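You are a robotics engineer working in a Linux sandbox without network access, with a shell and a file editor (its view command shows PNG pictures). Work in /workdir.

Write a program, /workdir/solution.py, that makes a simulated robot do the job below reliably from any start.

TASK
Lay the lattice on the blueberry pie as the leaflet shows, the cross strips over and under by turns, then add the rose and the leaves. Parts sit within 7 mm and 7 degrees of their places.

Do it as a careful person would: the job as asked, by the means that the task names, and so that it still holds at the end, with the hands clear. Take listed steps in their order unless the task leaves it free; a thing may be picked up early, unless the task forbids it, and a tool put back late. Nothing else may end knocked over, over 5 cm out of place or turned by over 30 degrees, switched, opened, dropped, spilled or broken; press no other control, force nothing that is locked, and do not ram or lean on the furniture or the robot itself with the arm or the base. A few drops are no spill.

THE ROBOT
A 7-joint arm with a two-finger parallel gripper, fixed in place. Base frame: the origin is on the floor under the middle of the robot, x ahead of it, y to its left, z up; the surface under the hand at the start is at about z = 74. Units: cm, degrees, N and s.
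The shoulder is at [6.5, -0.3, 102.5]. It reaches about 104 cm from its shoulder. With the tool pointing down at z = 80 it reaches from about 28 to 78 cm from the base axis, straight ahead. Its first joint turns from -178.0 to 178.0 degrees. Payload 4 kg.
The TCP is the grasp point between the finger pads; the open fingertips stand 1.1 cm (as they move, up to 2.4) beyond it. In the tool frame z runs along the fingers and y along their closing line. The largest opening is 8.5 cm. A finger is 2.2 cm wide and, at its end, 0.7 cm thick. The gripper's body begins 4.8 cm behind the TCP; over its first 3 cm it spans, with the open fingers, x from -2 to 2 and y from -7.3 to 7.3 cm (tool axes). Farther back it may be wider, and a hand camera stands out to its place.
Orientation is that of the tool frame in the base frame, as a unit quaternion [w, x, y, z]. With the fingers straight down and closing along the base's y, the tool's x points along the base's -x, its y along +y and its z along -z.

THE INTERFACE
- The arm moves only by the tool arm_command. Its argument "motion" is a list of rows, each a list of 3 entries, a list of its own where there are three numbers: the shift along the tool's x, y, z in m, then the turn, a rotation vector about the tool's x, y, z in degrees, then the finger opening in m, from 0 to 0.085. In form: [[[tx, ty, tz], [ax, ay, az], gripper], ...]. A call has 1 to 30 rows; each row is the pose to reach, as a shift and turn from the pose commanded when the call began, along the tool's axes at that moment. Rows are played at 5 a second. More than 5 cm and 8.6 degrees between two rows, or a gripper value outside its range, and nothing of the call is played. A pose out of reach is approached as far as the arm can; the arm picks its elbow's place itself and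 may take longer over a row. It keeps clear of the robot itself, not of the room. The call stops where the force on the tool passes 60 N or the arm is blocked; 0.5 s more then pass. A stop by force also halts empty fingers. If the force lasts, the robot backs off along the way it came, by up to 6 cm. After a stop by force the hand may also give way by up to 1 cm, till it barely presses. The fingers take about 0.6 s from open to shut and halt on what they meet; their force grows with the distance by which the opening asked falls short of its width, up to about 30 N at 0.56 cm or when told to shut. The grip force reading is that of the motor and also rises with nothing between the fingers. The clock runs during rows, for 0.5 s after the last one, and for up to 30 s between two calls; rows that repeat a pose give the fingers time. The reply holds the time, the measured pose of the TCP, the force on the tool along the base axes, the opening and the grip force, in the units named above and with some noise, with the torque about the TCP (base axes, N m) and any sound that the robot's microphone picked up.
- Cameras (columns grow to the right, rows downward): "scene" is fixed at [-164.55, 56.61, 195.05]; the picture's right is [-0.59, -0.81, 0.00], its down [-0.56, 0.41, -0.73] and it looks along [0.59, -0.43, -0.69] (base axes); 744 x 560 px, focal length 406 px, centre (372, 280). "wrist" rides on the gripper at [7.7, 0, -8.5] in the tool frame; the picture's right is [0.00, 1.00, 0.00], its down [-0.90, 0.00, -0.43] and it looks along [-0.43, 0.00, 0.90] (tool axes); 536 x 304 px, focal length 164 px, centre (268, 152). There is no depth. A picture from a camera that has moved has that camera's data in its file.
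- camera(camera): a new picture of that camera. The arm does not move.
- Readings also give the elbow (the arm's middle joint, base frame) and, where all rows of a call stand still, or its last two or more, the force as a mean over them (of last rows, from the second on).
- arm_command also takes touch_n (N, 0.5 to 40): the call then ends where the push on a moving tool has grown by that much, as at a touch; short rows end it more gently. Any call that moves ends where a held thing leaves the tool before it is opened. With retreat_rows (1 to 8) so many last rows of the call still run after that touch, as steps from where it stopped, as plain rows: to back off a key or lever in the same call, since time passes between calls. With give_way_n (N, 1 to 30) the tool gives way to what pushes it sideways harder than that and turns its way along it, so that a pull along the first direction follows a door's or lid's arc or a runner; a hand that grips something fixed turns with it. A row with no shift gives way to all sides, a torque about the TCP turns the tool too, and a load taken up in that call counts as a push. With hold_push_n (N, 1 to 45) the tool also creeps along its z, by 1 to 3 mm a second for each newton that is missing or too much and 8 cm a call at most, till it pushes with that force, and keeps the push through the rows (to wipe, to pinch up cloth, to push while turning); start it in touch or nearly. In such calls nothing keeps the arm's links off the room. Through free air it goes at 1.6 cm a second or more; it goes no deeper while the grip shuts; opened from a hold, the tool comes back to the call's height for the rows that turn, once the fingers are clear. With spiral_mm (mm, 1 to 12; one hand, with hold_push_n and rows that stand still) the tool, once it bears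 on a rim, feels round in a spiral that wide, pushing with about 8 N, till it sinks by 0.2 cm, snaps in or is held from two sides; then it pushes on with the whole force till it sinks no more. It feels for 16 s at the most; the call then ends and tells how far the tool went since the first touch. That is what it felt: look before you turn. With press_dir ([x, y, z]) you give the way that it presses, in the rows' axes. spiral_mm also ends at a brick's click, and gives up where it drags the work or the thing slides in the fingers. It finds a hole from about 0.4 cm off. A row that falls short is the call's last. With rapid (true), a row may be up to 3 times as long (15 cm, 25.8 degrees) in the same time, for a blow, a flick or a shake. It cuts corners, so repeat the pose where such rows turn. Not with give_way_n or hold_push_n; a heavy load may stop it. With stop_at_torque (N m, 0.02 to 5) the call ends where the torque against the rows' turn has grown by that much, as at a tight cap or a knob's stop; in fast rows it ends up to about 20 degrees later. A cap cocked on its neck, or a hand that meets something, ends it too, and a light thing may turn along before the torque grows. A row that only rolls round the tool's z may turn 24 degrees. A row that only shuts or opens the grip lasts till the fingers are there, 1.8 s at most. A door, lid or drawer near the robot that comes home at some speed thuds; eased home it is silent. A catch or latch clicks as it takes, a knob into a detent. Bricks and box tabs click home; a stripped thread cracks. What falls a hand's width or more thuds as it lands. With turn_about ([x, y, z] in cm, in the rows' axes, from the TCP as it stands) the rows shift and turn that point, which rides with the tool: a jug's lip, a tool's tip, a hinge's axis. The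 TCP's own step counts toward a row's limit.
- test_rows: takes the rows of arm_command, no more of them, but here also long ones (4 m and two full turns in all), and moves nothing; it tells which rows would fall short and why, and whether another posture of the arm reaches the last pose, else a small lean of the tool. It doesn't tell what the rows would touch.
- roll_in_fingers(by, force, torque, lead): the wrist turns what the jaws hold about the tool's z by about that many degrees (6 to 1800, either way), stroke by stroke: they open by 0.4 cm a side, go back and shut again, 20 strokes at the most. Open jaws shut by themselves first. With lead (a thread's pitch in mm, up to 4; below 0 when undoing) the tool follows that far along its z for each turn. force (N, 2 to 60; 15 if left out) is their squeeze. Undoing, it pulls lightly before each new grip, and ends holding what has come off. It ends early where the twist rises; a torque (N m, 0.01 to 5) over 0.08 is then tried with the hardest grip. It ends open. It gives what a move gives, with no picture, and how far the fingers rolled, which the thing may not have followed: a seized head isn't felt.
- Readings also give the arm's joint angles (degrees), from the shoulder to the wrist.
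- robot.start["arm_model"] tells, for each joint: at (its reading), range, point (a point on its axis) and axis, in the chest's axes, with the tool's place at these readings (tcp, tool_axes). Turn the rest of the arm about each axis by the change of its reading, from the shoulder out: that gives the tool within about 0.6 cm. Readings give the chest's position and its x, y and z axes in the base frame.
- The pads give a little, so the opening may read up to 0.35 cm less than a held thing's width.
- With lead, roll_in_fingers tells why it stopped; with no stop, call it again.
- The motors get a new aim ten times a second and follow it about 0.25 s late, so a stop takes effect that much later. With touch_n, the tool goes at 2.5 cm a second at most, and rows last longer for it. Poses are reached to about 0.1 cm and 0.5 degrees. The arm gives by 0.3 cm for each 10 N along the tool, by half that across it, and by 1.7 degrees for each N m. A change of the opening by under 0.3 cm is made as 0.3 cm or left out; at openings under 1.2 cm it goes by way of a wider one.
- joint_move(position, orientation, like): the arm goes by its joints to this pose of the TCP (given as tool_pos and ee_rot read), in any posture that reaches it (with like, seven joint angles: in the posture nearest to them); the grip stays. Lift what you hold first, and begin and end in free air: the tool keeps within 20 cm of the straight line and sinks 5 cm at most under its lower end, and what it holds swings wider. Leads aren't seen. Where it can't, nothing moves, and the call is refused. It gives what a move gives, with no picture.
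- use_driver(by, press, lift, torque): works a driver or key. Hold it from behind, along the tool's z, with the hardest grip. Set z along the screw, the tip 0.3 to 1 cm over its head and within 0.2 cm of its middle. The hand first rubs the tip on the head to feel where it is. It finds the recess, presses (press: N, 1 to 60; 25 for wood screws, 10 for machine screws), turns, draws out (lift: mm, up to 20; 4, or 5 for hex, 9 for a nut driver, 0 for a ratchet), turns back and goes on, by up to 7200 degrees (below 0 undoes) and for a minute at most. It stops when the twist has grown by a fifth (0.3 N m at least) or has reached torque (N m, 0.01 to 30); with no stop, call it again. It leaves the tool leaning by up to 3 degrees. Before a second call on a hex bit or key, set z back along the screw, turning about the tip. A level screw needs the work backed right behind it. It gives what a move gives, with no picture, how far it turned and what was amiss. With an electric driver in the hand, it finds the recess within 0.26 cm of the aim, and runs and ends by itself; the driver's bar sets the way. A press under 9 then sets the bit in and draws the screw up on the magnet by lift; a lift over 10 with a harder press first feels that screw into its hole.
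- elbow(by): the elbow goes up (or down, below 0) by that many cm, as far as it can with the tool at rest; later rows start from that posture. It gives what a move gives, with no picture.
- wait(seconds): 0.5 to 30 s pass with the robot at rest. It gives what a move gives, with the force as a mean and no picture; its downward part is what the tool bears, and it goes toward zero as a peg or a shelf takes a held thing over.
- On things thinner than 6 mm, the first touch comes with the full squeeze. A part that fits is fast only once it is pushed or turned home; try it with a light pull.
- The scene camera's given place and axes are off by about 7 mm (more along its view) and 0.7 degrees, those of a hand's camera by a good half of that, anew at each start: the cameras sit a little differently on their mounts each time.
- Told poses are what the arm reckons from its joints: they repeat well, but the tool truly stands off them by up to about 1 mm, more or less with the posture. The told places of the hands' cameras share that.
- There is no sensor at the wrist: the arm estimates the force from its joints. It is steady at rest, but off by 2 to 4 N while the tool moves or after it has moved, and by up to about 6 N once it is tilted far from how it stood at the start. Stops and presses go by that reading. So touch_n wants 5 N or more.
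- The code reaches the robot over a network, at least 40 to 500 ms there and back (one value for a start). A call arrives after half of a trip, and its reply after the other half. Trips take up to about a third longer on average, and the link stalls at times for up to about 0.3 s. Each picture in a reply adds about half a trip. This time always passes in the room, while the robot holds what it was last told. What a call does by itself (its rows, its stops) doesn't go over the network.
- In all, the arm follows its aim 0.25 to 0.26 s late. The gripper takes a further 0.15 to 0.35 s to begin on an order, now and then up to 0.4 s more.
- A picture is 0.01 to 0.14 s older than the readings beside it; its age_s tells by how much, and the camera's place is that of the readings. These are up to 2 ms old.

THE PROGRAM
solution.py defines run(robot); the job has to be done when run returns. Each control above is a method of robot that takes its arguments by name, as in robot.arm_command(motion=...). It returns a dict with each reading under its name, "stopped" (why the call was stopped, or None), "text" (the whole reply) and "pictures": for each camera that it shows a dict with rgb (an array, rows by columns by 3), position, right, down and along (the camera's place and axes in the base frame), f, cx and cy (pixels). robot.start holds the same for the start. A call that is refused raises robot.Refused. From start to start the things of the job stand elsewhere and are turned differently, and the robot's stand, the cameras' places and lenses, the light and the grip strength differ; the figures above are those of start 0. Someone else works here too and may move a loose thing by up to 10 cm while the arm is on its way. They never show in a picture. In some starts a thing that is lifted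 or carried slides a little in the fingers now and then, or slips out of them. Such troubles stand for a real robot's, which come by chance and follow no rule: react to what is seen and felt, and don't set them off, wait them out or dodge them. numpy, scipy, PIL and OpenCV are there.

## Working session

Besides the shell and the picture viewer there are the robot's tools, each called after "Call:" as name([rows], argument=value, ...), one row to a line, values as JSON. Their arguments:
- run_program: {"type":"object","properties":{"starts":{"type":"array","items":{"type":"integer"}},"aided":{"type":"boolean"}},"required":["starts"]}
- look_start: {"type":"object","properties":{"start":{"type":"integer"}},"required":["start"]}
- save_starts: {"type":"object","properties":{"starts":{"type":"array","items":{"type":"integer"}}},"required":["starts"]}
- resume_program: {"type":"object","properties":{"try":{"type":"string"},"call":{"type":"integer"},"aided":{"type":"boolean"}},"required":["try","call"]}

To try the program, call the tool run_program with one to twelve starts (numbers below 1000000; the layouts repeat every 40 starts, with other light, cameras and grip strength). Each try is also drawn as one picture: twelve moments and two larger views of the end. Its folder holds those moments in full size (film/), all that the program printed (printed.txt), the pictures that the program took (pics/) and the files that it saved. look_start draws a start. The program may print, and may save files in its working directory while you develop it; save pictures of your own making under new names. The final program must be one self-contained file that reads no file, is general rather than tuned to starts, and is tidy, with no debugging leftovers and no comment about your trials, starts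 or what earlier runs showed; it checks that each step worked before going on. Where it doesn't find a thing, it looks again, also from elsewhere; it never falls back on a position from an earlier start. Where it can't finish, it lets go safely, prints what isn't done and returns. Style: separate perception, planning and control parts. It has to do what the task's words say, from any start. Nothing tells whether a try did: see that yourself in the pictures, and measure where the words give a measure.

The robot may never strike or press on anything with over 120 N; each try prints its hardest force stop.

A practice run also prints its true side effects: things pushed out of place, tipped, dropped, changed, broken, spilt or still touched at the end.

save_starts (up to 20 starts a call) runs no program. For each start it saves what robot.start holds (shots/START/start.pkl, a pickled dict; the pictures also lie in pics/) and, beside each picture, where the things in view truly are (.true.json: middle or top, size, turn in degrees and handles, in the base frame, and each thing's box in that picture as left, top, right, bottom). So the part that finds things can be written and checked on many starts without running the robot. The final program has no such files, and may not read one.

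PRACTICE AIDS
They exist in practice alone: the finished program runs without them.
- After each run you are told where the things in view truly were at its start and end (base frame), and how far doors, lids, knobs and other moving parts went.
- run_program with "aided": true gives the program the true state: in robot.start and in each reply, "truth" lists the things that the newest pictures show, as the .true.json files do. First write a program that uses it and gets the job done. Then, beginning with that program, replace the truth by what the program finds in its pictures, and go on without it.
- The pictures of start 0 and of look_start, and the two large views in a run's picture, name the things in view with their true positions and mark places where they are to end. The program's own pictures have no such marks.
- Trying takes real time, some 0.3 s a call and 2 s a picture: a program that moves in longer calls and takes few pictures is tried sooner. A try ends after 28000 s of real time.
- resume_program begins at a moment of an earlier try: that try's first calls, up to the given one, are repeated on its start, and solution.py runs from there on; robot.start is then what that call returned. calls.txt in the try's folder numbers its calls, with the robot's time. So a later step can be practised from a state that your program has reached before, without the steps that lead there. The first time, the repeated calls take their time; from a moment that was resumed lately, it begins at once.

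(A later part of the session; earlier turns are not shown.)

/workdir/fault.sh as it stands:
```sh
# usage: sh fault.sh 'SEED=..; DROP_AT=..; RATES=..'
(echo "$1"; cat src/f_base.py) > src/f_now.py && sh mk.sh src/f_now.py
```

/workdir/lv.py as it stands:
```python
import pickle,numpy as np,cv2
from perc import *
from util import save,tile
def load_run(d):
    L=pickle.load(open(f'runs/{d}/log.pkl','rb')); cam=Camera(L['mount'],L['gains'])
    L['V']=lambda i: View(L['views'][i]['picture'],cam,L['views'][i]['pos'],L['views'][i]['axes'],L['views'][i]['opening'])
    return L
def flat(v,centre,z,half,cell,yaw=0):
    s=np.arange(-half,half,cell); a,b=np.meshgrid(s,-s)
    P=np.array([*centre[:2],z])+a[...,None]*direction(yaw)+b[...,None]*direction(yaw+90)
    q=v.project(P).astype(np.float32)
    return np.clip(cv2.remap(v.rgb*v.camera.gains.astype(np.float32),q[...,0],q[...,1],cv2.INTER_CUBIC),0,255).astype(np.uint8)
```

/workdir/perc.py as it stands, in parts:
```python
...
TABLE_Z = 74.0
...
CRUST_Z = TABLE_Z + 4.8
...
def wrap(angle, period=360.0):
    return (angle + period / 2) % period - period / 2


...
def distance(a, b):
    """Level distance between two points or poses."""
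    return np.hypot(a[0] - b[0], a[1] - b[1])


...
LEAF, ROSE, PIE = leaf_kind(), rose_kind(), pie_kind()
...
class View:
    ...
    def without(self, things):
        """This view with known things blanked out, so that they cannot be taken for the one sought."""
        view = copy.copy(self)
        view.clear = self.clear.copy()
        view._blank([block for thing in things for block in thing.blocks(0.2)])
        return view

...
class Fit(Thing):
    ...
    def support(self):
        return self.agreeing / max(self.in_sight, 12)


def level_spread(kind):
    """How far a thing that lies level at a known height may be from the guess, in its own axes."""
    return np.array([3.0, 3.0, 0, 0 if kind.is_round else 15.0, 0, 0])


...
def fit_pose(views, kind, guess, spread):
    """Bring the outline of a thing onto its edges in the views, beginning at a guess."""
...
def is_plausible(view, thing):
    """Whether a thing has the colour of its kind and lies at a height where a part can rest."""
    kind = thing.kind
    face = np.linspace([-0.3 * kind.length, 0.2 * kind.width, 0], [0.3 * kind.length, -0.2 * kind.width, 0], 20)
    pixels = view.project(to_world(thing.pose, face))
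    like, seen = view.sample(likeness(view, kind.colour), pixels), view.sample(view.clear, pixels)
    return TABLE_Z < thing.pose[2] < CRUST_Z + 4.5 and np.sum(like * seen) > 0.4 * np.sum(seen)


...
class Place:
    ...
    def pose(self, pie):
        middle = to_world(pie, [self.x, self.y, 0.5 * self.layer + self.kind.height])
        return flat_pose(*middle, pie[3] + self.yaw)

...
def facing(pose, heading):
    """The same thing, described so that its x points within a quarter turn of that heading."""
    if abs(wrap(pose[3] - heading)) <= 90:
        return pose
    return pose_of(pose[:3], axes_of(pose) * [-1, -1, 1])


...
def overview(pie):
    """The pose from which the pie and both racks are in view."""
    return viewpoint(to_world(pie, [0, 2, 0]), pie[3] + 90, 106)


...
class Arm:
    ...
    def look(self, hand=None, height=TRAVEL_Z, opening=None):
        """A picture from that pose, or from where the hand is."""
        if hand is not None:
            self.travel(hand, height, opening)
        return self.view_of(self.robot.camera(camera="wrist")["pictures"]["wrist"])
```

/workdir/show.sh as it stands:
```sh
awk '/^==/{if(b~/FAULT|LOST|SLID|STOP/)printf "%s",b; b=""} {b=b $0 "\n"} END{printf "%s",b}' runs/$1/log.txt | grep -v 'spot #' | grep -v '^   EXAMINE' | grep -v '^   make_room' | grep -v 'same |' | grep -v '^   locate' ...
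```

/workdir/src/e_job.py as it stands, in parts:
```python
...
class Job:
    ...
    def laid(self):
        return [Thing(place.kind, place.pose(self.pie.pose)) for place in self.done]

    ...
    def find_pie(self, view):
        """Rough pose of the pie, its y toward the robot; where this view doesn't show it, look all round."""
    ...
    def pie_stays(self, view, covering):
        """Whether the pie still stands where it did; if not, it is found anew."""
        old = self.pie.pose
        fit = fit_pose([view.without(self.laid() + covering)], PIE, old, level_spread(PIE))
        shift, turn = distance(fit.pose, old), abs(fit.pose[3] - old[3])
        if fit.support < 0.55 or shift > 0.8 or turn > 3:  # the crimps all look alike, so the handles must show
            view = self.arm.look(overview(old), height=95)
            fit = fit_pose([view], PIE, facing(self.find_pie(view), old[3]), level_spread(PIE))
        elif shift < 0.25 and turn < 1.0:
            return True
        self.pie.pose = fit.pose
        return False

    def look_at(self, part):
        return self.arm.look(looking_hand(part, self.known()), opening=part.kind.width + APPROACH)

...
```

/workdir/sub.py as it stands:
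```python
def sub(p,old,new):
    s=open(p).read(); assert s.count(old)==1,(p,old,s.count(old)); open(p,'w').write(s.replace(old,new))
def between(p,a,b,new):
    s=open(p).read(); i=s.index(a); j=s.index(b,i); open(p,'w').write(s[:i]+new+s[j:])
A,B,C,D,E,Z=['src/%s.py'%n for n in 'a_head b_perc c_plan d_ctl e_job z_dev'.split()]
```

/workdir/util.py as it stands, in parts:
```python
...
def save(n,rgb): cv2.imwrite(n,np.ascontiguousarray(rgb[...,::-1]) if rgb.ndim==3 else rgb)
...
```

Call:
run_program(starts=[700015,9009,9018,9043], aided=true)

```text
start 700015: the program ran to its end; ended at 598 s after 471 calls; force stops 0; side effects: none; picture: runs/033_start700015/film.png
truly, at the start (base frame, cm): short frozen strip middle [60.9, 16.3, 75.2], turned 45.0 degrees; long frozen strip middle [53.9, 23.4, 75.2], turned 45.0 degrees; short frozen strip middle [57.4, 19.9, 75.2], turned 45.0 degrees; short frozen strip middle [-1.6, 72.0, 75.2], turned 49.0 degrees; long frozen strip middle [50.4, 27.0, 75.2], turned 45.0 degrees; long frozen strip middle [46.8, 30.5, 75.2], turned 45.0 degrees; long frozen strip middle [5.9, 65.4, 75.2], turned 49.0 degrees; short frozen strip middle [2.1, 68.7, 75.2], turned 49.0 degrees; long frozen strip middle [9.7, 62.1, 75.2], turned 49.0 degrees; long frozen strip middle [13.4, 58.8, 75.2], turned 49.0 degrees; pastry leaf middle [11.4, 82.9, 75.2], turned -41.0 degrees; pastry leaf middle [17.0, 78.0, 75.2], turned -41.0 degrees; pastry leaf middle [22.5, 73.1, 75.2], turned -41.0 degrees; pastry leaf middle [60.6, 40.5, 75.2], turned -45.0 degrees; pastry leaf middle [65.8, 35.2, 75.2], turned -45.0 degrees; pastry leaf middle [71.0, 30.0, 75.2], turned -45.0 degrees
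truly, at the end (base frame, cm): short frozen strip middle [25.5, 42.0, 79.5], turned 135.0 degrees; long frozen strip middle [35.0, 45.0, 80.0], turned 45.0 degrees; short frozen strip middle [38.1, 41.9, 79.0], turned 45.0 degrees; short frozen strip middle [38.1, 54.4, 79.5], turned 135.0 degrees; long frozen strip middle [28.6, 45.0, 79.5], turned 135.0 degrees; long frozen strip middle [31.7, 48.2, 79.5], turned 135.0 degrees; long frozen strip middle [28.9, 51.2, 80.0], turned 45.0 degrees; short frozen strip middle [25.8, 54.4, 79.0], turned 45.0 degrees; long frozen strip middle [35.0, 51.2, 79.5], turned 135.0 degrees; long frozen strip middle [31.8, 47.9, 79.0], turned 45.0 degrees; pastry leaf middle [34.9, 45.0, 80.5], turned -45.0 degrees; pastry leaf middle [33.4, 55.9, 80.5], turned -100.0 degrees; pastry leaf middle [28.7, 51.3, 80.5], turned -46.0 degrees; pastry leaf middle [39.6, 49.7, 80.5], turned 10.0 degrees; pastry leaf middle [30.3, 40.3, 80.5], turned 79.0 degrees; pastry leaf middle [24.0, 46.5, 80.5], turned 11.0 degrees
The lattice, the rose and the leaves are in place.
exam@11 exam@20 pie@27 stop exam@35 exam@44 exam@50 pie@58 exam@74 search@80 exam@81 search@88 exam@90 exam@109 exam@115 slid@118 exam@121 search@126 pie@126 exam@128 search@134 exam@135 search@141 pie@141 exam@144 search@150 exam@151 search@157 exam@158 | cpu 37 pics 167

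start 9009: the program ran to its end; ended at 474 s after 324 calls; force stops 0; side effects: none; picture: runs/033_start9009/film.png
truly, at the start (base frame, cm): short frozen strip middle [44.1, -24.8, 75.2], turned 2.0 degrees; long frozen strip middle [43.8, -14.8, 75.2], turned 2.0 degrees; short frozen strip middle [43.9, -19.8, 75.2], turned 2.0 degrees; short frozen strip middle [45.1, 57.6, 75.2], turned 2.0 degrees; long frozen strip middle [43.6, -9.8, 75.2], turned 2.0 degrees; long frozen strip middle [43.5, -4.8, 75.2], turned 2.0 degrees; long frozen strip middle [45.4, 47.6, 75.2], turned 2.0 degrees; short frozen strip middle [45.3, 52.6, 75.2], turned 2.0 degrees; long frozen strip middle [45.5, 42.6, 75.2], turned 2.0 degrees; long frozen strip middle [45.7, 37.6, 75.2], turned 2.0 degrees; pastry leaf middle [62.0, 55.5, 75.2], turned -88.0 degrees; pastry leaf middle [62.2, 48.1, 75.2], turned -88.0 degrees; pastry leaf middle [62.4, 40.7, 75.2], turned -88.0 degrees; pastry leaf middle [60.3, -6.9, 75.2], turned -88.0 degrees; pastry leaf middle [60.6, -14.3, 75.2], turned -88.0 degrees; pastry leaf middle [60.8, -21.7, 75.2], turned -88.0 degrees
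truly, at the end (base frame, cm): short frozen strip middle [42.8, 16.5, 79.5], turned 90.0 degrees; long frozen strip middle [51.4, 12.1, 80.0], turned 0.0 degrees; short frozen strip middle [51.6, 7.7, 79.0], turned 0.0 degrees; short frozen strip middle [60.3, 16.6, 79.5], turned 90.0 degrees; long frozen strip middle [56.0, 16.4, 79.5], turned 90.0 degrees; long frozen strip middle [51.7, 20.9, 80.0], turned 0.0 degrees; long frozen strip middle [47.1, 16.4, 79.5], turned 90.0 degrees; short frozen strip middle [51.6, 25.3, 79.0], turned 0.0 degrees; long frozen strip middle [51.6, 16.6, 79.5], turned 89.0 degrees; long frozen strip middle [51.6, 16.5, 79.0], turned 0.0 degrees; pastry leaf middle [51.6, 12.2, 80.5], turned -92.0 degrees; pastry leaf middle [51.2, 20.8, 80.5], turned -90.0 degrees; pastry leaf middle [58.2, 12.1, 80.5], turned 146.0 degrees; pastry leaf middle [44.9, 20.8, 80.5], turned -34.0 degrees; pastry leaf middle [44.9, 12.2, 80.5], turned 34.0 degrees; pastry leaf middle [58.4, 20.7, 80.5], turned 32.0 degrees
The lattice, the rose and the leaves are in place.
pie@9 slid@14 slid@18 pie@23 pie@29 exam@37 slid@43 exam@50 exam@59 search@64 exam@65 slid@84 slid@92 | cpu 28 pics 102

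start 9018: the program ran to its end; ended at 566 s after 334 calls; force stops 0; side effects: none; picture: runs/033_start9018/film.png
truly, at the start (base frame, cm): short frozen strip middle [58.9, 5.2, 75.2], turned 46.0 degrees; long frozen strip middle [51.7, 12.1, 75.2], turned 46.0 degrees; short frozen strip middle [55.3, 8.6, 75.2], turned 46.0 degrees; short frozen strip middle [4.8, 63.0, 75.2], turned 47.0 degrees; long frozen strip middle [48.1, 15.5, 75.2], turned 46.0 degrees; long frozen strip middle [44.5, 19.0, 75.2], turned 46.0 degrees; long frozen strip middle [12.1, 56.2, 75.2], turned 47.0 degrees; short frozen strip middle [8.5, 59.6, 75.2], turned 47.0 degrees; long frozen strip middle [15.8, 52.8, 75.2], turned 47.0 degrees; long frozen strip middle [19.4, 49.4, 75.2], turned 47.0 degrees; pastry leaf middle [18.2, 73.5, 75.2], turned -43.0 degrees; pastry leaf middle [23.6, 68.5, 75.2], turned -43.0 degrees; pastry leaf middle [29.0, 63.4, 75.2], turned -43.0 degrees; pastry leaf middle [58.0, 29.3, 75.2], turned -44.0 degrees; pastry leaf middle [63.4, 24.2, 75.2], turned -44.0 degrees; pastry leaf middle [68.7, 19.1, 75.2], turned -44.0 degrees
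truly, at the end (base frame, cm): short frozen strip middle [29.1, 31.3, 79.5], turned 135.0 degrees; long frozen strip middle [38.7, 34.3, 80.0], turned 45.0 degrees; short frozen strip middle [41.7, 31.3, 79.0], turned 45.0 degrees; short frozen strip middle [41.5, 43.7, 79.5], turned 135.0 degrees; long frozen strip middle [31.8, 34.3, 79.5], turned 135.0 degrees; long frozen strip middle [35.4, 37.5, 79.5], turned 135.0 degrees; long frozen strip middle [32.3, 40.6, 80.0], turned 45.0 degrees; short frozen strip middle [29.2, 43.7, 79.0], turned 45.0 degrees; long frozen strip middle [38.4, 40.6, 79.5], turned 135.0 degrees; long frozen strip middle [35.4, 37.6, 79.0], turned 45.0 degrees; pastry leaf middle [38.5, 34.4, 80.5], turned 135.0 degrees; pastry leaf middle [32.2, 40.6, 80.5], turned -44.0 degrees; pastry leaf middle [43.2, 39.0, 80.5], turned -167.0 degrees; pastry leaf middle [27.6, 36.2, 80.5], turned 9.0 degrees; pastry leaf middle [33.8, 29.8, 80.5], turned 79.0 degrees; pastry leaf middle [36.9, 45.3, 80.5], turned 79.0 degrees
The lattice, the rose and the leaves are in place.
exam@8 pie@16 search@21 exam@22 exam@29 exam@39 pie@58 pie@68 exam@76 pie@83 exam@92 slid@99 | cpu 27 pics 109

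start 9043: the program ran to its end; ended at 450 s after 307 calls; force stops 0; side effects: none; picture: runs/033_start9043/film.png
truly, at the start (base frame, cm): short frozen strip middle [41.2, -30.6, 75.2], turned -1.0 degrees; long frozen strip middle [41.4, -20.6, 75.2], turned -1.0 degrees; short frozen strip middle [41.3, -25.6, 75.2], turned -1.0 degrees; short frozen strip middle [40.0, 52.8, 75.2], turned 2.0 degrees; long frozen strip middle [41.4, -15.6, 75.2], turned -1.0 degrees; long frozen strip middle [41.5, -10.6, 75.2], turned -1.0 degrees; long frozen strip middle [40.2, 42.8, 75.2], turned 2.0 degrees; short frozen strip middle [40.1, 47.8, 75.2], turned 2.0 degrees; long frozen strip middle [40.3, 37.8, 75.2], turned 2.0 degrees; long frozen strip middle [40.5, 32.8, 75.2], turned 2.0 degrees; pastry leaf middle [57.0, 43.3, 75.2], turned -88.0 degrees; pastry leaf middle [57.2, 35.9, 75.2], turned -88.0 degrees; pastry leaf middle [58.3, -13.4, 75.2], turned -91.0 degrees; pastry leaf middle [58.2, -20.8, 75.2], turned -91.0 degrees; pastry leaf middle [58.0, -28.2, 75.2], turned -91.0 degrees; pastry rose middle [27.4, -0.9, 74.7], turned 131.0 degrees
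truly, at the end (base frame, cm): short frozen strip middle [37.7, 11.6, 79.5], turned 90.0 degrees; long frozen strip middle [46.5, 7.1, 80.0], turned 0.0 degrees; short frozen strip middle [45.0, 2.8, 79.0], turned -10.0 degrees; short frozen strip middle [55.3, 11.6, 79.5], turned 90.0 degrees; long frozen strip middle [42.1, 11.5, 79.5], turned 90.0 degrees; long frozen strip middle [46.5, 11.5, 79.5], turned 90.0 degrees; long frozen strip middle [46.5, 15.9, 80.0], turned 0.0 degrees; short frozen strip middle [48.0, 20.1, 79.0], turned -10.0 degrees; long frozen strip middle [50.9, 11.5, 79.5], turned 90.0 degrees; long frozen strip middle [46.5, 11.5, 79.0], turned -10.0 degrees; pastry leaf middle [46.6, 7.3, 80.5], turned -90.0 degrees; pastry leaf middle [46.5, 16.0, 80.5], turned -89.0 degrees; pastry leaf middle [53.2, 7.1, 80.5], turned 147.0 degrees; pastry leaf middle [39.9, 15.8, 80.5], turned -32.0 degrees; pastry leaf middle [39.9, 7.1, 80.5], turned 34.0 degrees; pastry leaf middle [53.1, 15.9, 80.5], turned 33.0 degrees
Not done: bottom strip at (0.0, 0.0), bottom strip at (-8.8, 0.0), bottom strip at (8.8, 0.0)
pie@9 slid@17 pie@22 search@27 exam@28 search@47 exam@48 search@55 exam@56 search@63 exam@64 slid@71 search@79 exam@80 pie@88 slid@93 | cpu 41 pics 103
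```

```bash
cd /workdir; head -75 runs/033_start9043/log.txt | cut -c1-170; tail -5 runs/033_start9043/log.txt | cut -c1-200
```

```text
   spot #1 z75.5 [('lo', 42, -11, 0), ('lo', 42, -21, 0), ('sh', 40, 53, 3), ('sh', 42, -30, 0), ('lo', 40, 33, 3), ('lo', 42, -16, 0), ('sh', 42, -25, 0), ('sh', 40, 48,
   spot #1 z75.5 [('le', 57, 43, 90), ('le', 57, 50, 90), ('le', 58, -21, 90), ('ro', 28, -1, 0), ('le', 57, 36, 90), ('le', 58, -13, 90), ('le', 58, -28, 90), ('le', 57,
mount [-0.25 0.01 -0.07 -0.21 0.10 0.40] pie [46.54 11.44 78.80 89.94 0.00 0.00] stock loloshshloloshshlololelelerolelele views 7
FAULT pie [0.06 0.65 0.00]
== bottom strip long strip 0.0 0 call 12 t 24.7
   locate #7 [40.54 32.76 75.50 1.42 0.00 0.00] sup 1.00/190 true -0.03 0.04 0.00 0.6 t0
   grasp tilt -0 twist -42 stretch 47.9 depth 0.80 open 3.8 pinch 2.11
   hand #8 same | exp true 0.07 0.03 -0.02 -0.4 t0 f0.4
   PIE MOVED [46.51 11.44 78.80 79.94 0.00 0.00]
   hand #10 same | exp true 0.03 -0.08 0.00 -0.6 t0 f0.5
   locate #11 [46.43 11.45 79.30 169.77 0.00 0.00] sup 1.00/150 true -0.06 -0.06 0.00 0.2 t0
   DONE true 0.02 -0.05 0.00 0.1 t0
== bottom strip short strip -8.8 0 call 28 t 57.3
   locate #12 [41.19 -25.64 75.50 -0.96 0.00 0.00] sup 1.00/146 true 0.11 0.04 0.00 -0.0 t0
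   grasp tilt -0 twist 35 stretch 43.9 depth 0.80 open 3.8 pinch 2.11
   hand #13 same | exp true -0.09 -0.07 0.01 -0.0 t0 f0.8
   hand #14 same | exp true 0.02 -0.10 0.02 -0.1 t0 f0.2
   locate #15 [45.00 2.77 79.30 169.84 0.00 0.00] sup 1.00/77 true 0.00 -0.03 0.00 0.2 t0
   DONE true -0.02 -0.03 0.00 0.1 t0
== bottom strip short strip 8.8 0 call 42 t 74.7
   locate #16 [40.12 47.79 75.50 1.44 0.00 0.00] sup 1.00/146 true -0.02 0.01 0.00 0.6 t0
   grasp tilt -0 twist -53 stretch 59.0 depth 0.80 open 3.8 pinch 2.11
FAULT slide 0.78
   hand #17 SLID [-0.76 -0.05 0.00 -0.28 0.00 0.00] | exp true 0.76 -0.02 0.03 -0.4 t0 f0.5
   hand #18 same | exp true 0.00 -0.13 -0.03 0.4 t0 f0.5
   locate #19 [47.99 20.07 79.30 170.20 0.00 0.00] sup 0.96/79 true -0.00 -0.03 0.00 -0.2 t0
   DONE true 0.05 0.02 0.00 0.1 t0
FAULT pie [-2.38 7.58 0.00]
== cross strip long strip 0 0.0 call 56 t 92.5
   locate #20 [41.46 -10.64 75.50 -0.94 0.00 0.00] sup 0.99/190 true 0.04 0.04 0.00 -0.1 t0
   grasp tilt -0 twist 16 stretch 37.4 depth 0.80 open 3.8 pinch 2.11
   hand #21 same | exp true -0.08 -0.17 0.01 -0.2 t0 f0.6
   PIE MOVED [46.55 11.45 78.80 89.92 0.00 0.00]
   hand #24 same | exp true -0.12 -0.11 0.05 0.1 t0 f0.2
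   locate #25 [46.53 11.39 79.80 89.58 0.00 0.00] sup 1.00/82 true 0.11 0.03 0.00 0.4 t0
   DONE true 0.05 0.05 0.00 0.1 t0
FAULT moved [-2.95 3.26 0.00]
== cross strip long strip 0 -4.4 call 74 t 118.4
   locate #26 [41.04 41.05 75.50 0.33 0.00 0.00] sup 0.00/84 true -0.83 1.75 0.00 1.7 t0
   SEARCH [37.48 41.03 75.50 0.67 0.00 0.00]
   spot #27 z75.5 [('lo', 40, 38, 3), ('lo', 46, 11, 168)]
   spot #27 z80.1 [('lo', 47, 11, 168)]
   EXAMINE [40.25 37.85 75.50 3.00 0.00 0.00]
   examine #28,29,30 [40.39 37.77 75.52 1.42 0.07 1.99] sup 0.99/388 true -0.09 0.03 -0.02 0.6 t0
   grasp tilt 0 twist -46 stretch 51.4 depth 0.80 open 3.8 pinch 2.11
   hand #31 same | exp true 0.08 -0.08 -0.04 -0.4 t0 f0.8
   hand #32 same | exp true -0.03 -0.00 0.01 0.0 t0 f0.4
   locate #33 [50.94 11.45 79.80 89.64 0.00 0.00] sup 0.96/92 true 0.05 0.04 0.00 0.4 t0
   DONE true 0.05 0.05 0.00 0.1 t0
== cross strip long strip 0 4.4 call 96 t 154.0
   locate #34 [41.40 -15.63 75.50 -0.96 0.00 0.00] sup 1.00/190 true -0.00 0.02 0.00 -0.0 t0
   grasp tilt -0 twist 23 stretch 39.1 depth 0.80 open 3.8 pinch 2.11
   hand #35 same | exp true -0.01 -0.03 -0.07 -0.0 t0 f0.8
   hand #36 same | exp true -0.06 -0.02 -0.01 0.0 t0 f0.6
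   locate #37 [42.17 11.48 79.80 89.99 0.00 0.00] sup 0.98/93 true 0.02 0.07 0.00 0.0 t0
   DONE true 0.04 0.05 0.00 0.1 t0
== cross strip short strip 0 -8.8 call 110 t 172.5
   locate #38 [39.95 52.79 75.50 1.44 0.00 0.00] sup 0.99/146 true 0.05 0.01 0.00 0.6 t0
   grasp tilt -0 twist -56 stretch 63.0 depth 0.80 open 3.8 pinch 2.11
   hand #39 same | exp true 0.01 -0.07 -0.02 0.6 t0 f0.4
   hand #40 same | exp true -0.18 -0.04 0.01 0.2 t1 f1.0
   locate #41 [55.28 11.44 79.80 89.75 0.00 0.00] sup 0.83/58 true 0.16 -0.01 0.00 0.3 t0
   DONE true 0.16 0.05 0.00 0.1 t0
== cross strip short strip 0 8.8 call 124 t 191.3
   locate #42 [41.04 -30.64 75.50 -0.99 0.00 0.00] sup 1.00/146 true 0.16 0.04 0.00 -0.0 t0
   grasp tilt -0 twist 40 stretch 46.9 depth 0.80 open 3.8 pinch 2.11
   hand #43 same | exp true -0.16 -0.06 -0.04 -0.0 t0 f0.1
   hand #44 same | exp true -0.18 -0.05 0.07 0.1 t0 f0.7
   locate #45 [37.80 11.53 79.80 89.94 0.00 0.00] sup 0.95/56 true 0.07 0.10 0.00 0.1 t0
   DONE true 0.13 0.05 0.00 0.1 t0
FAULT moved [-0.22 4.80 0.00]
== top strip long strip -4.4 0 call 138 t 210.3
   locate #46 [41.90 -15.66 75.50 17.17 0.00 0.00] sup 0.00/190 true -1.93 -4.57 0.00 -18.2 t0
   SEARCH [41.15 -15.89 75.50 17.17 0.00 0.00]
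   spot #47 z75.5 [('lo', 41, -21, 0)]
   hand #98 same | exp true -0.04 0.01 0.09 0.4 t0 f0.3
   locate #99 [39.90 15.81 80.80 146.62 0.00 0.00] sup 1.00/56 true -0.00 0.01 0.00 1.4 t0
   DONE true 0.01 0.04 0.00 1.7 t0
review [('bottom strip', 0.0, 0), ('bottom strip', -8.8, 0), ('bottom strip', 8.8, 0)]
Not done: bottom strip at (0.0, 0.0), bottom strip at (-8.8, 0.0), bottom strip at (8.8, 0.0)
```

```bash
cd /workdir; sh show.sh 033_start700015 | head -70; grep -h "examine #" runs/033*/log.txt | grep -v "sup 0\.[0-6]" | sed -E 's/.*\[([^]]*)\] sup ([0-9.]+)\/([0-9]+) true (.*)/\1 \2 \3 \4/' | awk '$8>60{printf "%s/%s/%s/%s ", $3,$5,$6,$NF} END{print ""}' | fold -w 200
```

```text
== bottom strip long strip 0.0 0 call 12 t 21.1
grasp tilt -0 depth 0.80 open 3.8 pinch 2.11
FAULT slide -0.90
examine #11,12,13 [32.53 48.66 79.46 225.03 -0.43 -5.10] sup 1.00/303 true -0.08 -0.11 -0.17 -0.0 t0
grasp tilt 0 depth 0.58 open 3.8 pinch 2.11
DONE true -0.09 0.01 0.00 0.0 t0
== bottom strip short strip -8.8 0 call 42 t 68.3
grasp tilt -0 depth 0.80 open 3.8 pinch 2.11
FAULT miss [0.32 0.76] -3.6
examine #20,21,22 [38.45 42.58 79.38 221.05 -0.17 -4.83] sup 1.00/202 true -0.12 -0.05 -0.09 -0.0 t0
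grasp tilt 0 depth 0.51 open 3.8 pinch 2.11
DONE true -0.09 -0.02 0.00 0.0 t0
FAULT pie [2.25 2.86]
== cross strip long strip 0 0.0 call 90 t 121.6
grasp tilt -0 depth 0.80 open 3.8 pinch 2.11
FAULT slide 0.62
STOP call 101  [32.23, 47.54, 81.77]
examine #35,36,37 [32.33 47.50 79.95 135.01 0.31 5.10] sup 1.00/203 true 0.16 0.00 -0.15 -0.0 t0
grasp tilt 0 depth 0.58 open 3.8 pinch 2.11
DONE true 0.20 -0.01 0.00 0.0 t0
== cross strip long strip 0 -4.4 call 120 t 154.4
grasp tilt -0 depth 0.80 open 3.8 pinch 2.11
FAULT miss [0.33 -0.30] 0.6
examine #44,45,46 [35.33 50.88 79.91 135.41 0.51 4.95] sup 1.00/203 true 0.04 0.00 -0.11 0.6 t0
grasp tilt 1 depth 0.53 open 3.8 pinch 2.11
DONE true -0.01 -0.06 0.00 0.0 t0
FAULT moved [1.27 4.27]
== cross strip long strip 0 4.4 call 150 t 188.2
examine #50,51,52 [50.36 26.91 75.56 44.59 -0.20 -2.86] sup 1.00/370 true 0.09 0.04 -0.06 0.4 t0
grasp tilt -0 depth 0.80 open 3.8 pinch 2.11
DONE true 0.13 0.05 0.00 0.0 t0
FAULT pie [7.40 -0.56]
== top strip long strip 4.4 0 call 216 t 275.7
grasp tilt -0 depth 0.80 open 3.8 pinch 2.11
FAULT slide -0.51
examine #74,75,76 [29.21 51.46 80.38 224.61 0.40 -3.48] sup 1.00/126 true -0.09 -0.10 -0.09 0.4 t0
grasp tilt -0 depth 0.50 open 3.8 pinch 2.11
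DONE true -0.06 0.03 0.00 0.3 t0
FAULT moved [-7.71 -5.52]
== leaf leaf -4.4 0.0 call 268 t 331.9
SEARCH [2.68 92.55 75.50 -62.54 0.00]
examine #90,91,92 [3.03 92.18 76.02 164.52 -57.13 37.27] sup 0.53/119 true -6.16 10.53 2.76 -25.5 t0
examine #93,94,95 [2.81 91.67 77.03 149.55 36.93 -52.99] sup 0.64/168 true -8.55 8.60 -2.46 -10.6 t0
examine #96,97,98 [2.82 91.66 76.94 152.44 38.10 -52.65] sup 0.62/168 true -8.29 8.92 -2.04 -13.4 t0
examine #109,110,111 [2.99 92.18 76.08 152.31 -60.49 44.21] sup 0.78/112 true -13.38 21.28 10.64 -13.3 t0
examine #112,113,114 [2.82 91.63 77.18 148.20 37.05 -55.48] sup 0.64/168 true -8.48 8.65 -2.43 -9.2 t0
examine #115,116,117 [11.42 82.87 75.61 138.02 12.39 -13.11] sup 1.00/125 true 0.06 0.01 -0.10 1.0 t0
grasp tilt -17 depth 0.80 open 4.0 pinch 2.31
hand #118 SLID [0.01 0.06 -0.17 -3.00 0.00] | exp true -0.04 0.07 -0.11 1.0 t0 f0.4
FAULT miss [0.78 0.09] -9.7
examine #121,122,123 [35.90 45.04 80.91 306.51 4.20 6.30] sup 1.00/168 true -0.18 0.00 -0.12 0.5 t0
grasp tilt -4 depth 0.45 open 4.0 pinch 2.31
DONE true -0.14 -0.04 0.00 0.3 t0
FAULT pie [-0.45 0.44]
== leaf leaf -4.4 -6.6 call 380 t 484.1
SEARCH [31.84 48.07 78.80 134.99 0.00]
examine #135,136,137 [60.58 40.48 75.62 135.87 7.21 -1.79] sup 1.00/168 true 0.02 -0.03 -0.12 -0.9 t0
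grasp tilt -7 depth 0.80 open 4.0 pinch 2.31
DONE true -0.00 0.08 0.00 -1.3 t0
FAULT pie [-1.10 0.89]
== leaf leaf 4.4 6.6 call 444 t 561.8
SEARCH [31.86 48.07 78.80 135.04 0.00]
examine #158,159,160 [70.99 29.94 75.68 135.16 6.67 -0.60] sup 1.00/168 true 0.06 -0.05 -0.18 -0.2 t0
grasp tilt -7 depth 0.80 open 4.0 pinch 2.31
DONE true 0.09 -0.01 0.00 -0.4 t0
review []
The lattice, the rose and the leaves are in place.
79.46/-0.43/-5.10/t0 79.38/-0.17/-4.83/t0 79.95/0.31/5.10/t0 79.91/0.51/4.95/t0 75.56/-0.20/-2.86/t0 80.38/0.40/-3.48/t0 75.23/0.00/0.00/t0 76.08/-60.49/44.21/t0 75.61/12.39/-13.11/t0 80.91/4.20/6.30/
t0 75.55/-6.08/5.06/t0 75.62/7.21/-1.79/t0 75.65/-7.22/-15.40/t0 75.60/6.26/-2.10/t0 75.68/6.67/-0.60/t0 79.91/0.74/-3.96/t0 79.92/0.33/4.36/t0 80.41/-1.06/-4.54/t0 75.59/0.17/-3.69/t0 75.47/0.05/3.18
/t0 75.47/0.32/2.11/t0 75.49/-0.07/-3.25/t0 79.84/0.01/3.85/t0 80.76/-3.06/-0.76/t0 75.51/6.23/0.23/t0 75.52/0.07/1.99/t0 75.47/0.13/1.78/t0 75.49/-0.06/1.60/t0 75.38/0.00/0.00/t0 75.67/-5.80/-1.31/t0
 
```

```bash
cd /workdir; grep -B4 -A3 "STOP" runs/033_start700015/log.txt | cut -c1-200; grep -c "PIE MOVED" runs/024*/log.txt runs/026*/log.txt runs/031*/log.txt 2>/dev/null | tr '\n' ' '
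python3 - <<'P'
from sub import *
between(E,'''        old = self.pie.pose
        fit = fit_pose([view.without(self.laid() + covering)]''','''    def look_at(self''','''        old = self.pie.pose
        near = fit_pose([view.without(self.laid() + covering)], PIE, old, level_spread(PIE))
        if near.bears_out(old, shift=0.25, turn=1.0):
            return True
        view = self.arm.look(overview(old), height=95)  # the crimps all look alike, so the handles must show
        whole = fit_pose([view], PIE, facing(self.find_pie(view), old[3]), level_spread(PIE))
        self.pie.pose = near.pose if near.bears_out(whole.pose, shift=0.8, turn=3.0) else whole.pose
        return False

''')
sub(B,'''        return self.agreeing / max(self.in_sight, 12)
''','''        return self.agreeing / max(self.in_sight, 12)

    def bears_out(self, pose, shift, turn):
        """Whether this is a sound fit, and no farther than that from the pose."""
        return self.support > 0.55 and distance(self.pose, pose) < shift and abs(wrap(self.pose[3] - pose[3])) < turn
''')
sub(B,'''and lies at a height where a part can rest."""''','''and lies at a height and slope at which a part can rest."""''')
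sub(B,'''    return TABLE_Z < thing.pose[2] < CRUST_Z + 4.5 and np.sum(like * seen) > 0.4 * np.sum(seen)
''','''    rests = TABLE_Z < thing.pose[2] < CRUST_Z + 4.5 and np.abs(thing.pose[4:]).max() < 45
    return rests and np.sum(like * seen) > 0.4 * np.sum(seen)
''')
from lv import *
L=load_run('033_start700015')
save('tmp_a.png',np.vstack([np.hstack([np.uint8(L['V'](i).rgb) for i in r]) for r in ((1,90),(93,109))]))
P
cat util.py | head -20
```

```text
   grasp tilt -0 twist 8 stretch 51.3 depth 0.80 open 3.8 pinch 2.11
FAULT slide 0.62
   hand #32 same | exp true 0.56 0.01 -0.03 0.3 t0 f0.2
   hand #33 same | exp true 0.52 -0.03 -0.04 -0.0 t0 f0.8
   STOP call 101 stopped in row 5: the force on the tool changed by as much as was asked; the commanded pos [32.23, 47.54, 81.77]
   locate #34 [32.32 47.49 79.80 135.12 0.00 0.00] sup 1.00/95 true 0.17 0.01 0.00 -0.1 t0
   EXAMINE [32.32 47.49 79.80 135.12 0.00 0.00]
   examine #35,36,37 [32.33 47.50 79.95 135.01 0.31 5.10] sup 1.00/203 true 0.16 0.00 -0.15 -0.0 t0
runs/026_start100/log.txt:0 runs/026_start29/log.txt:0 runs/026_start60/log.txt:0 runs/026_start61/log.txt:0 runs/026_start62/log.txt:0 runs/026_start63/log.txt:0 runs/026_start64/log.txt:0 runs/026_start65/log.txt:0 runs/026_start66/log.txt:0 runs/026_start67/log.txt:0 runs/026_start68/log.txt:0 runs/026_start69/log.txt:0 runs/031_start100/log.txt:0 runs/031_start500005/log.txt:0 runs/031_start500013/log.txt:0 runs/031_start500016/log.txt:0 runs/031_start700022/log.txt:0 runs/031_start700023/log.txt:0 runs/031_start9005/log.txt:1 runs/031_start9027/log.txt:0 import pickle,json,cv2,numpy as np
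def start(i): return pickle.load(open(f'shots/{i}/start.pkl','rb'))
def ray(p,u,v):
    d=np.array(p['along'])+np.array(p['right'])*(u-p['cx'])/p['f']+np.array(p['down'])*(v-p['cy'])/p['f']
    return np.array(p['position']),d
def hit(p,u,v,z):
    o,d=ray(p,u,v); return o+d*(z-o[2])/d[2]
def proj(p,X):
    d=np.asarray(X,float)-p['position']
    z=d@p['along']
    return np.stack([p['cx']+p['f']*(d@p['right'])/z,p['cy']+p['f']*(d@p['down'])/z],-1)
def tri(rays):
    A=np.zeros((3,3));b=np.zeros(3)
    for o,d in rays:
        d=d/np.linalg.norm(d);M=np.eye(3)-np.outer(d,d);A+=M;b+=M@o
    return np.linalg.solve(A,b)
def load(path):
    p=json.load(open(path.replace('.png','.json')))
    p={k:np.array(v) if isinstance(v,list) else v for k,v in p.items()}
    p['rgb']=cv2.imread(path)[...,::-1].copy()
```

View /workdir/tmp_a.png

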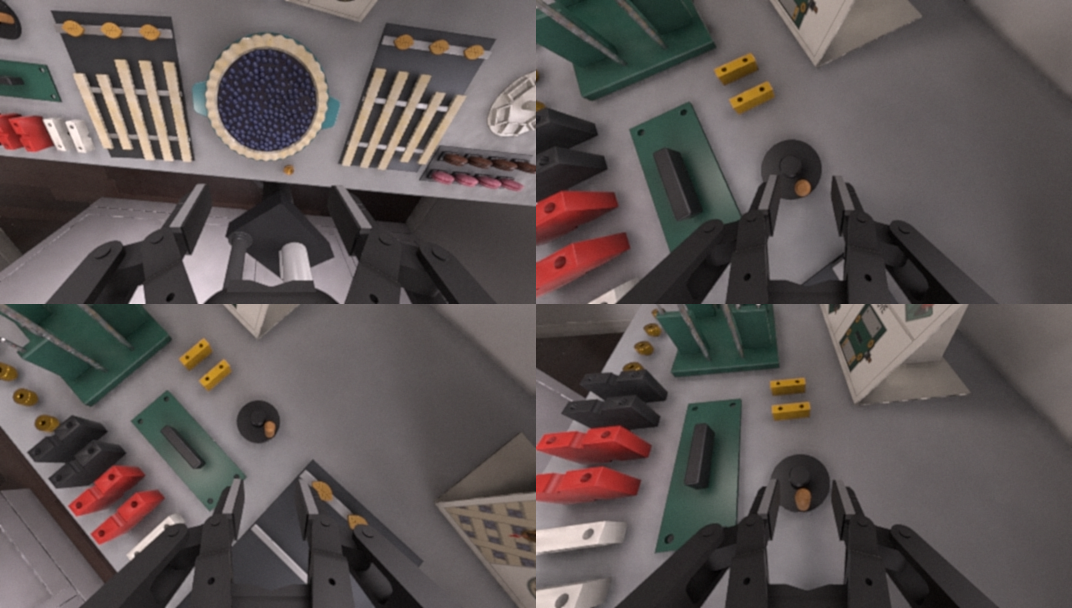

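```bash
cd /workdir; grep -B5 -A5 "PIE MOVED" runs/031_start9005/log.txt | cut -c1-170; grep mount runs/031_start9005/log.txt; ls runs | tail -40 | tr '\n' ' '
```

```text
== top strip long strip 4.4 0 call 138 t 199.3
   locate #43 [44.73 42.70 75.50 -0.49 0.00 0.00] sup 1.00/190 true 0.07 0.00 0.00 -0.5 t0
   grasp tilt -0 twist -48 stretch 57.9 depth 0.80 open 3.8 pinch 2.11
   hand #44 same | exp true -0.08 0.11 0.00 0.5 t0 f1.1
   hand #45 same | exp true -0.04 0.03 -0.02 0.8 t0 f0.9
   PIE MOVED [51.54 11.51 78.80 89.92 0.00 0.00]
   locate #48 [51.50 15.91 80.30 180.61 0.00 0.00] sup 1.00/57 true -0.00 0.01 0.00 0.4 t0
   DONE true 0.04 0.01 0.00 1.1 t0
== rose rose 0 0 call 156 t 219.8
   locate #49 [34.53 5.00 75.40 0.00 0.00 0.00] sup 1.00/45 true -0.03 -0.00 0.00 0.0 t0
   grasp tilt -0 twist 0 stretch 29.4 depth 1.15 open 4.6 pinch 2.90
mount [-0.43 -0.15 1.60 0.21 -0.13 -0.20] pie [51.49 11.52 78.80 90.00 0.00 0.00] stock shshshshlololololololelelelelelero views 7
024_start22 024_start23 024_start24 024_start25 024_start26 024_start27 024_start28 024_start29 025_start20 025_start29 026_start100 026_start29 026_start60 026_start61 026_start62 026_start63 026_start64 026_start65 026_start66 026_start67 026_start68 026_start69 031_start100 031_start500005 031_start500013 031_start500016 031_start700022 031_start700023 031_start9005 031_start9027 032_start100 032_start500013 032_start700015 032_start9009 032_start9022 032_start9025 033_start700015 033_start9009 033_start9018 033_start9043 
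```

```bash
cd /workdir; sh fault.sh "$(head -1 src/f_now.py)"; awk 'length>120' job.py; python3 -m pyflakes job.py 2>&1 | head
```

```text
python3.13: No module named pyflakes
```

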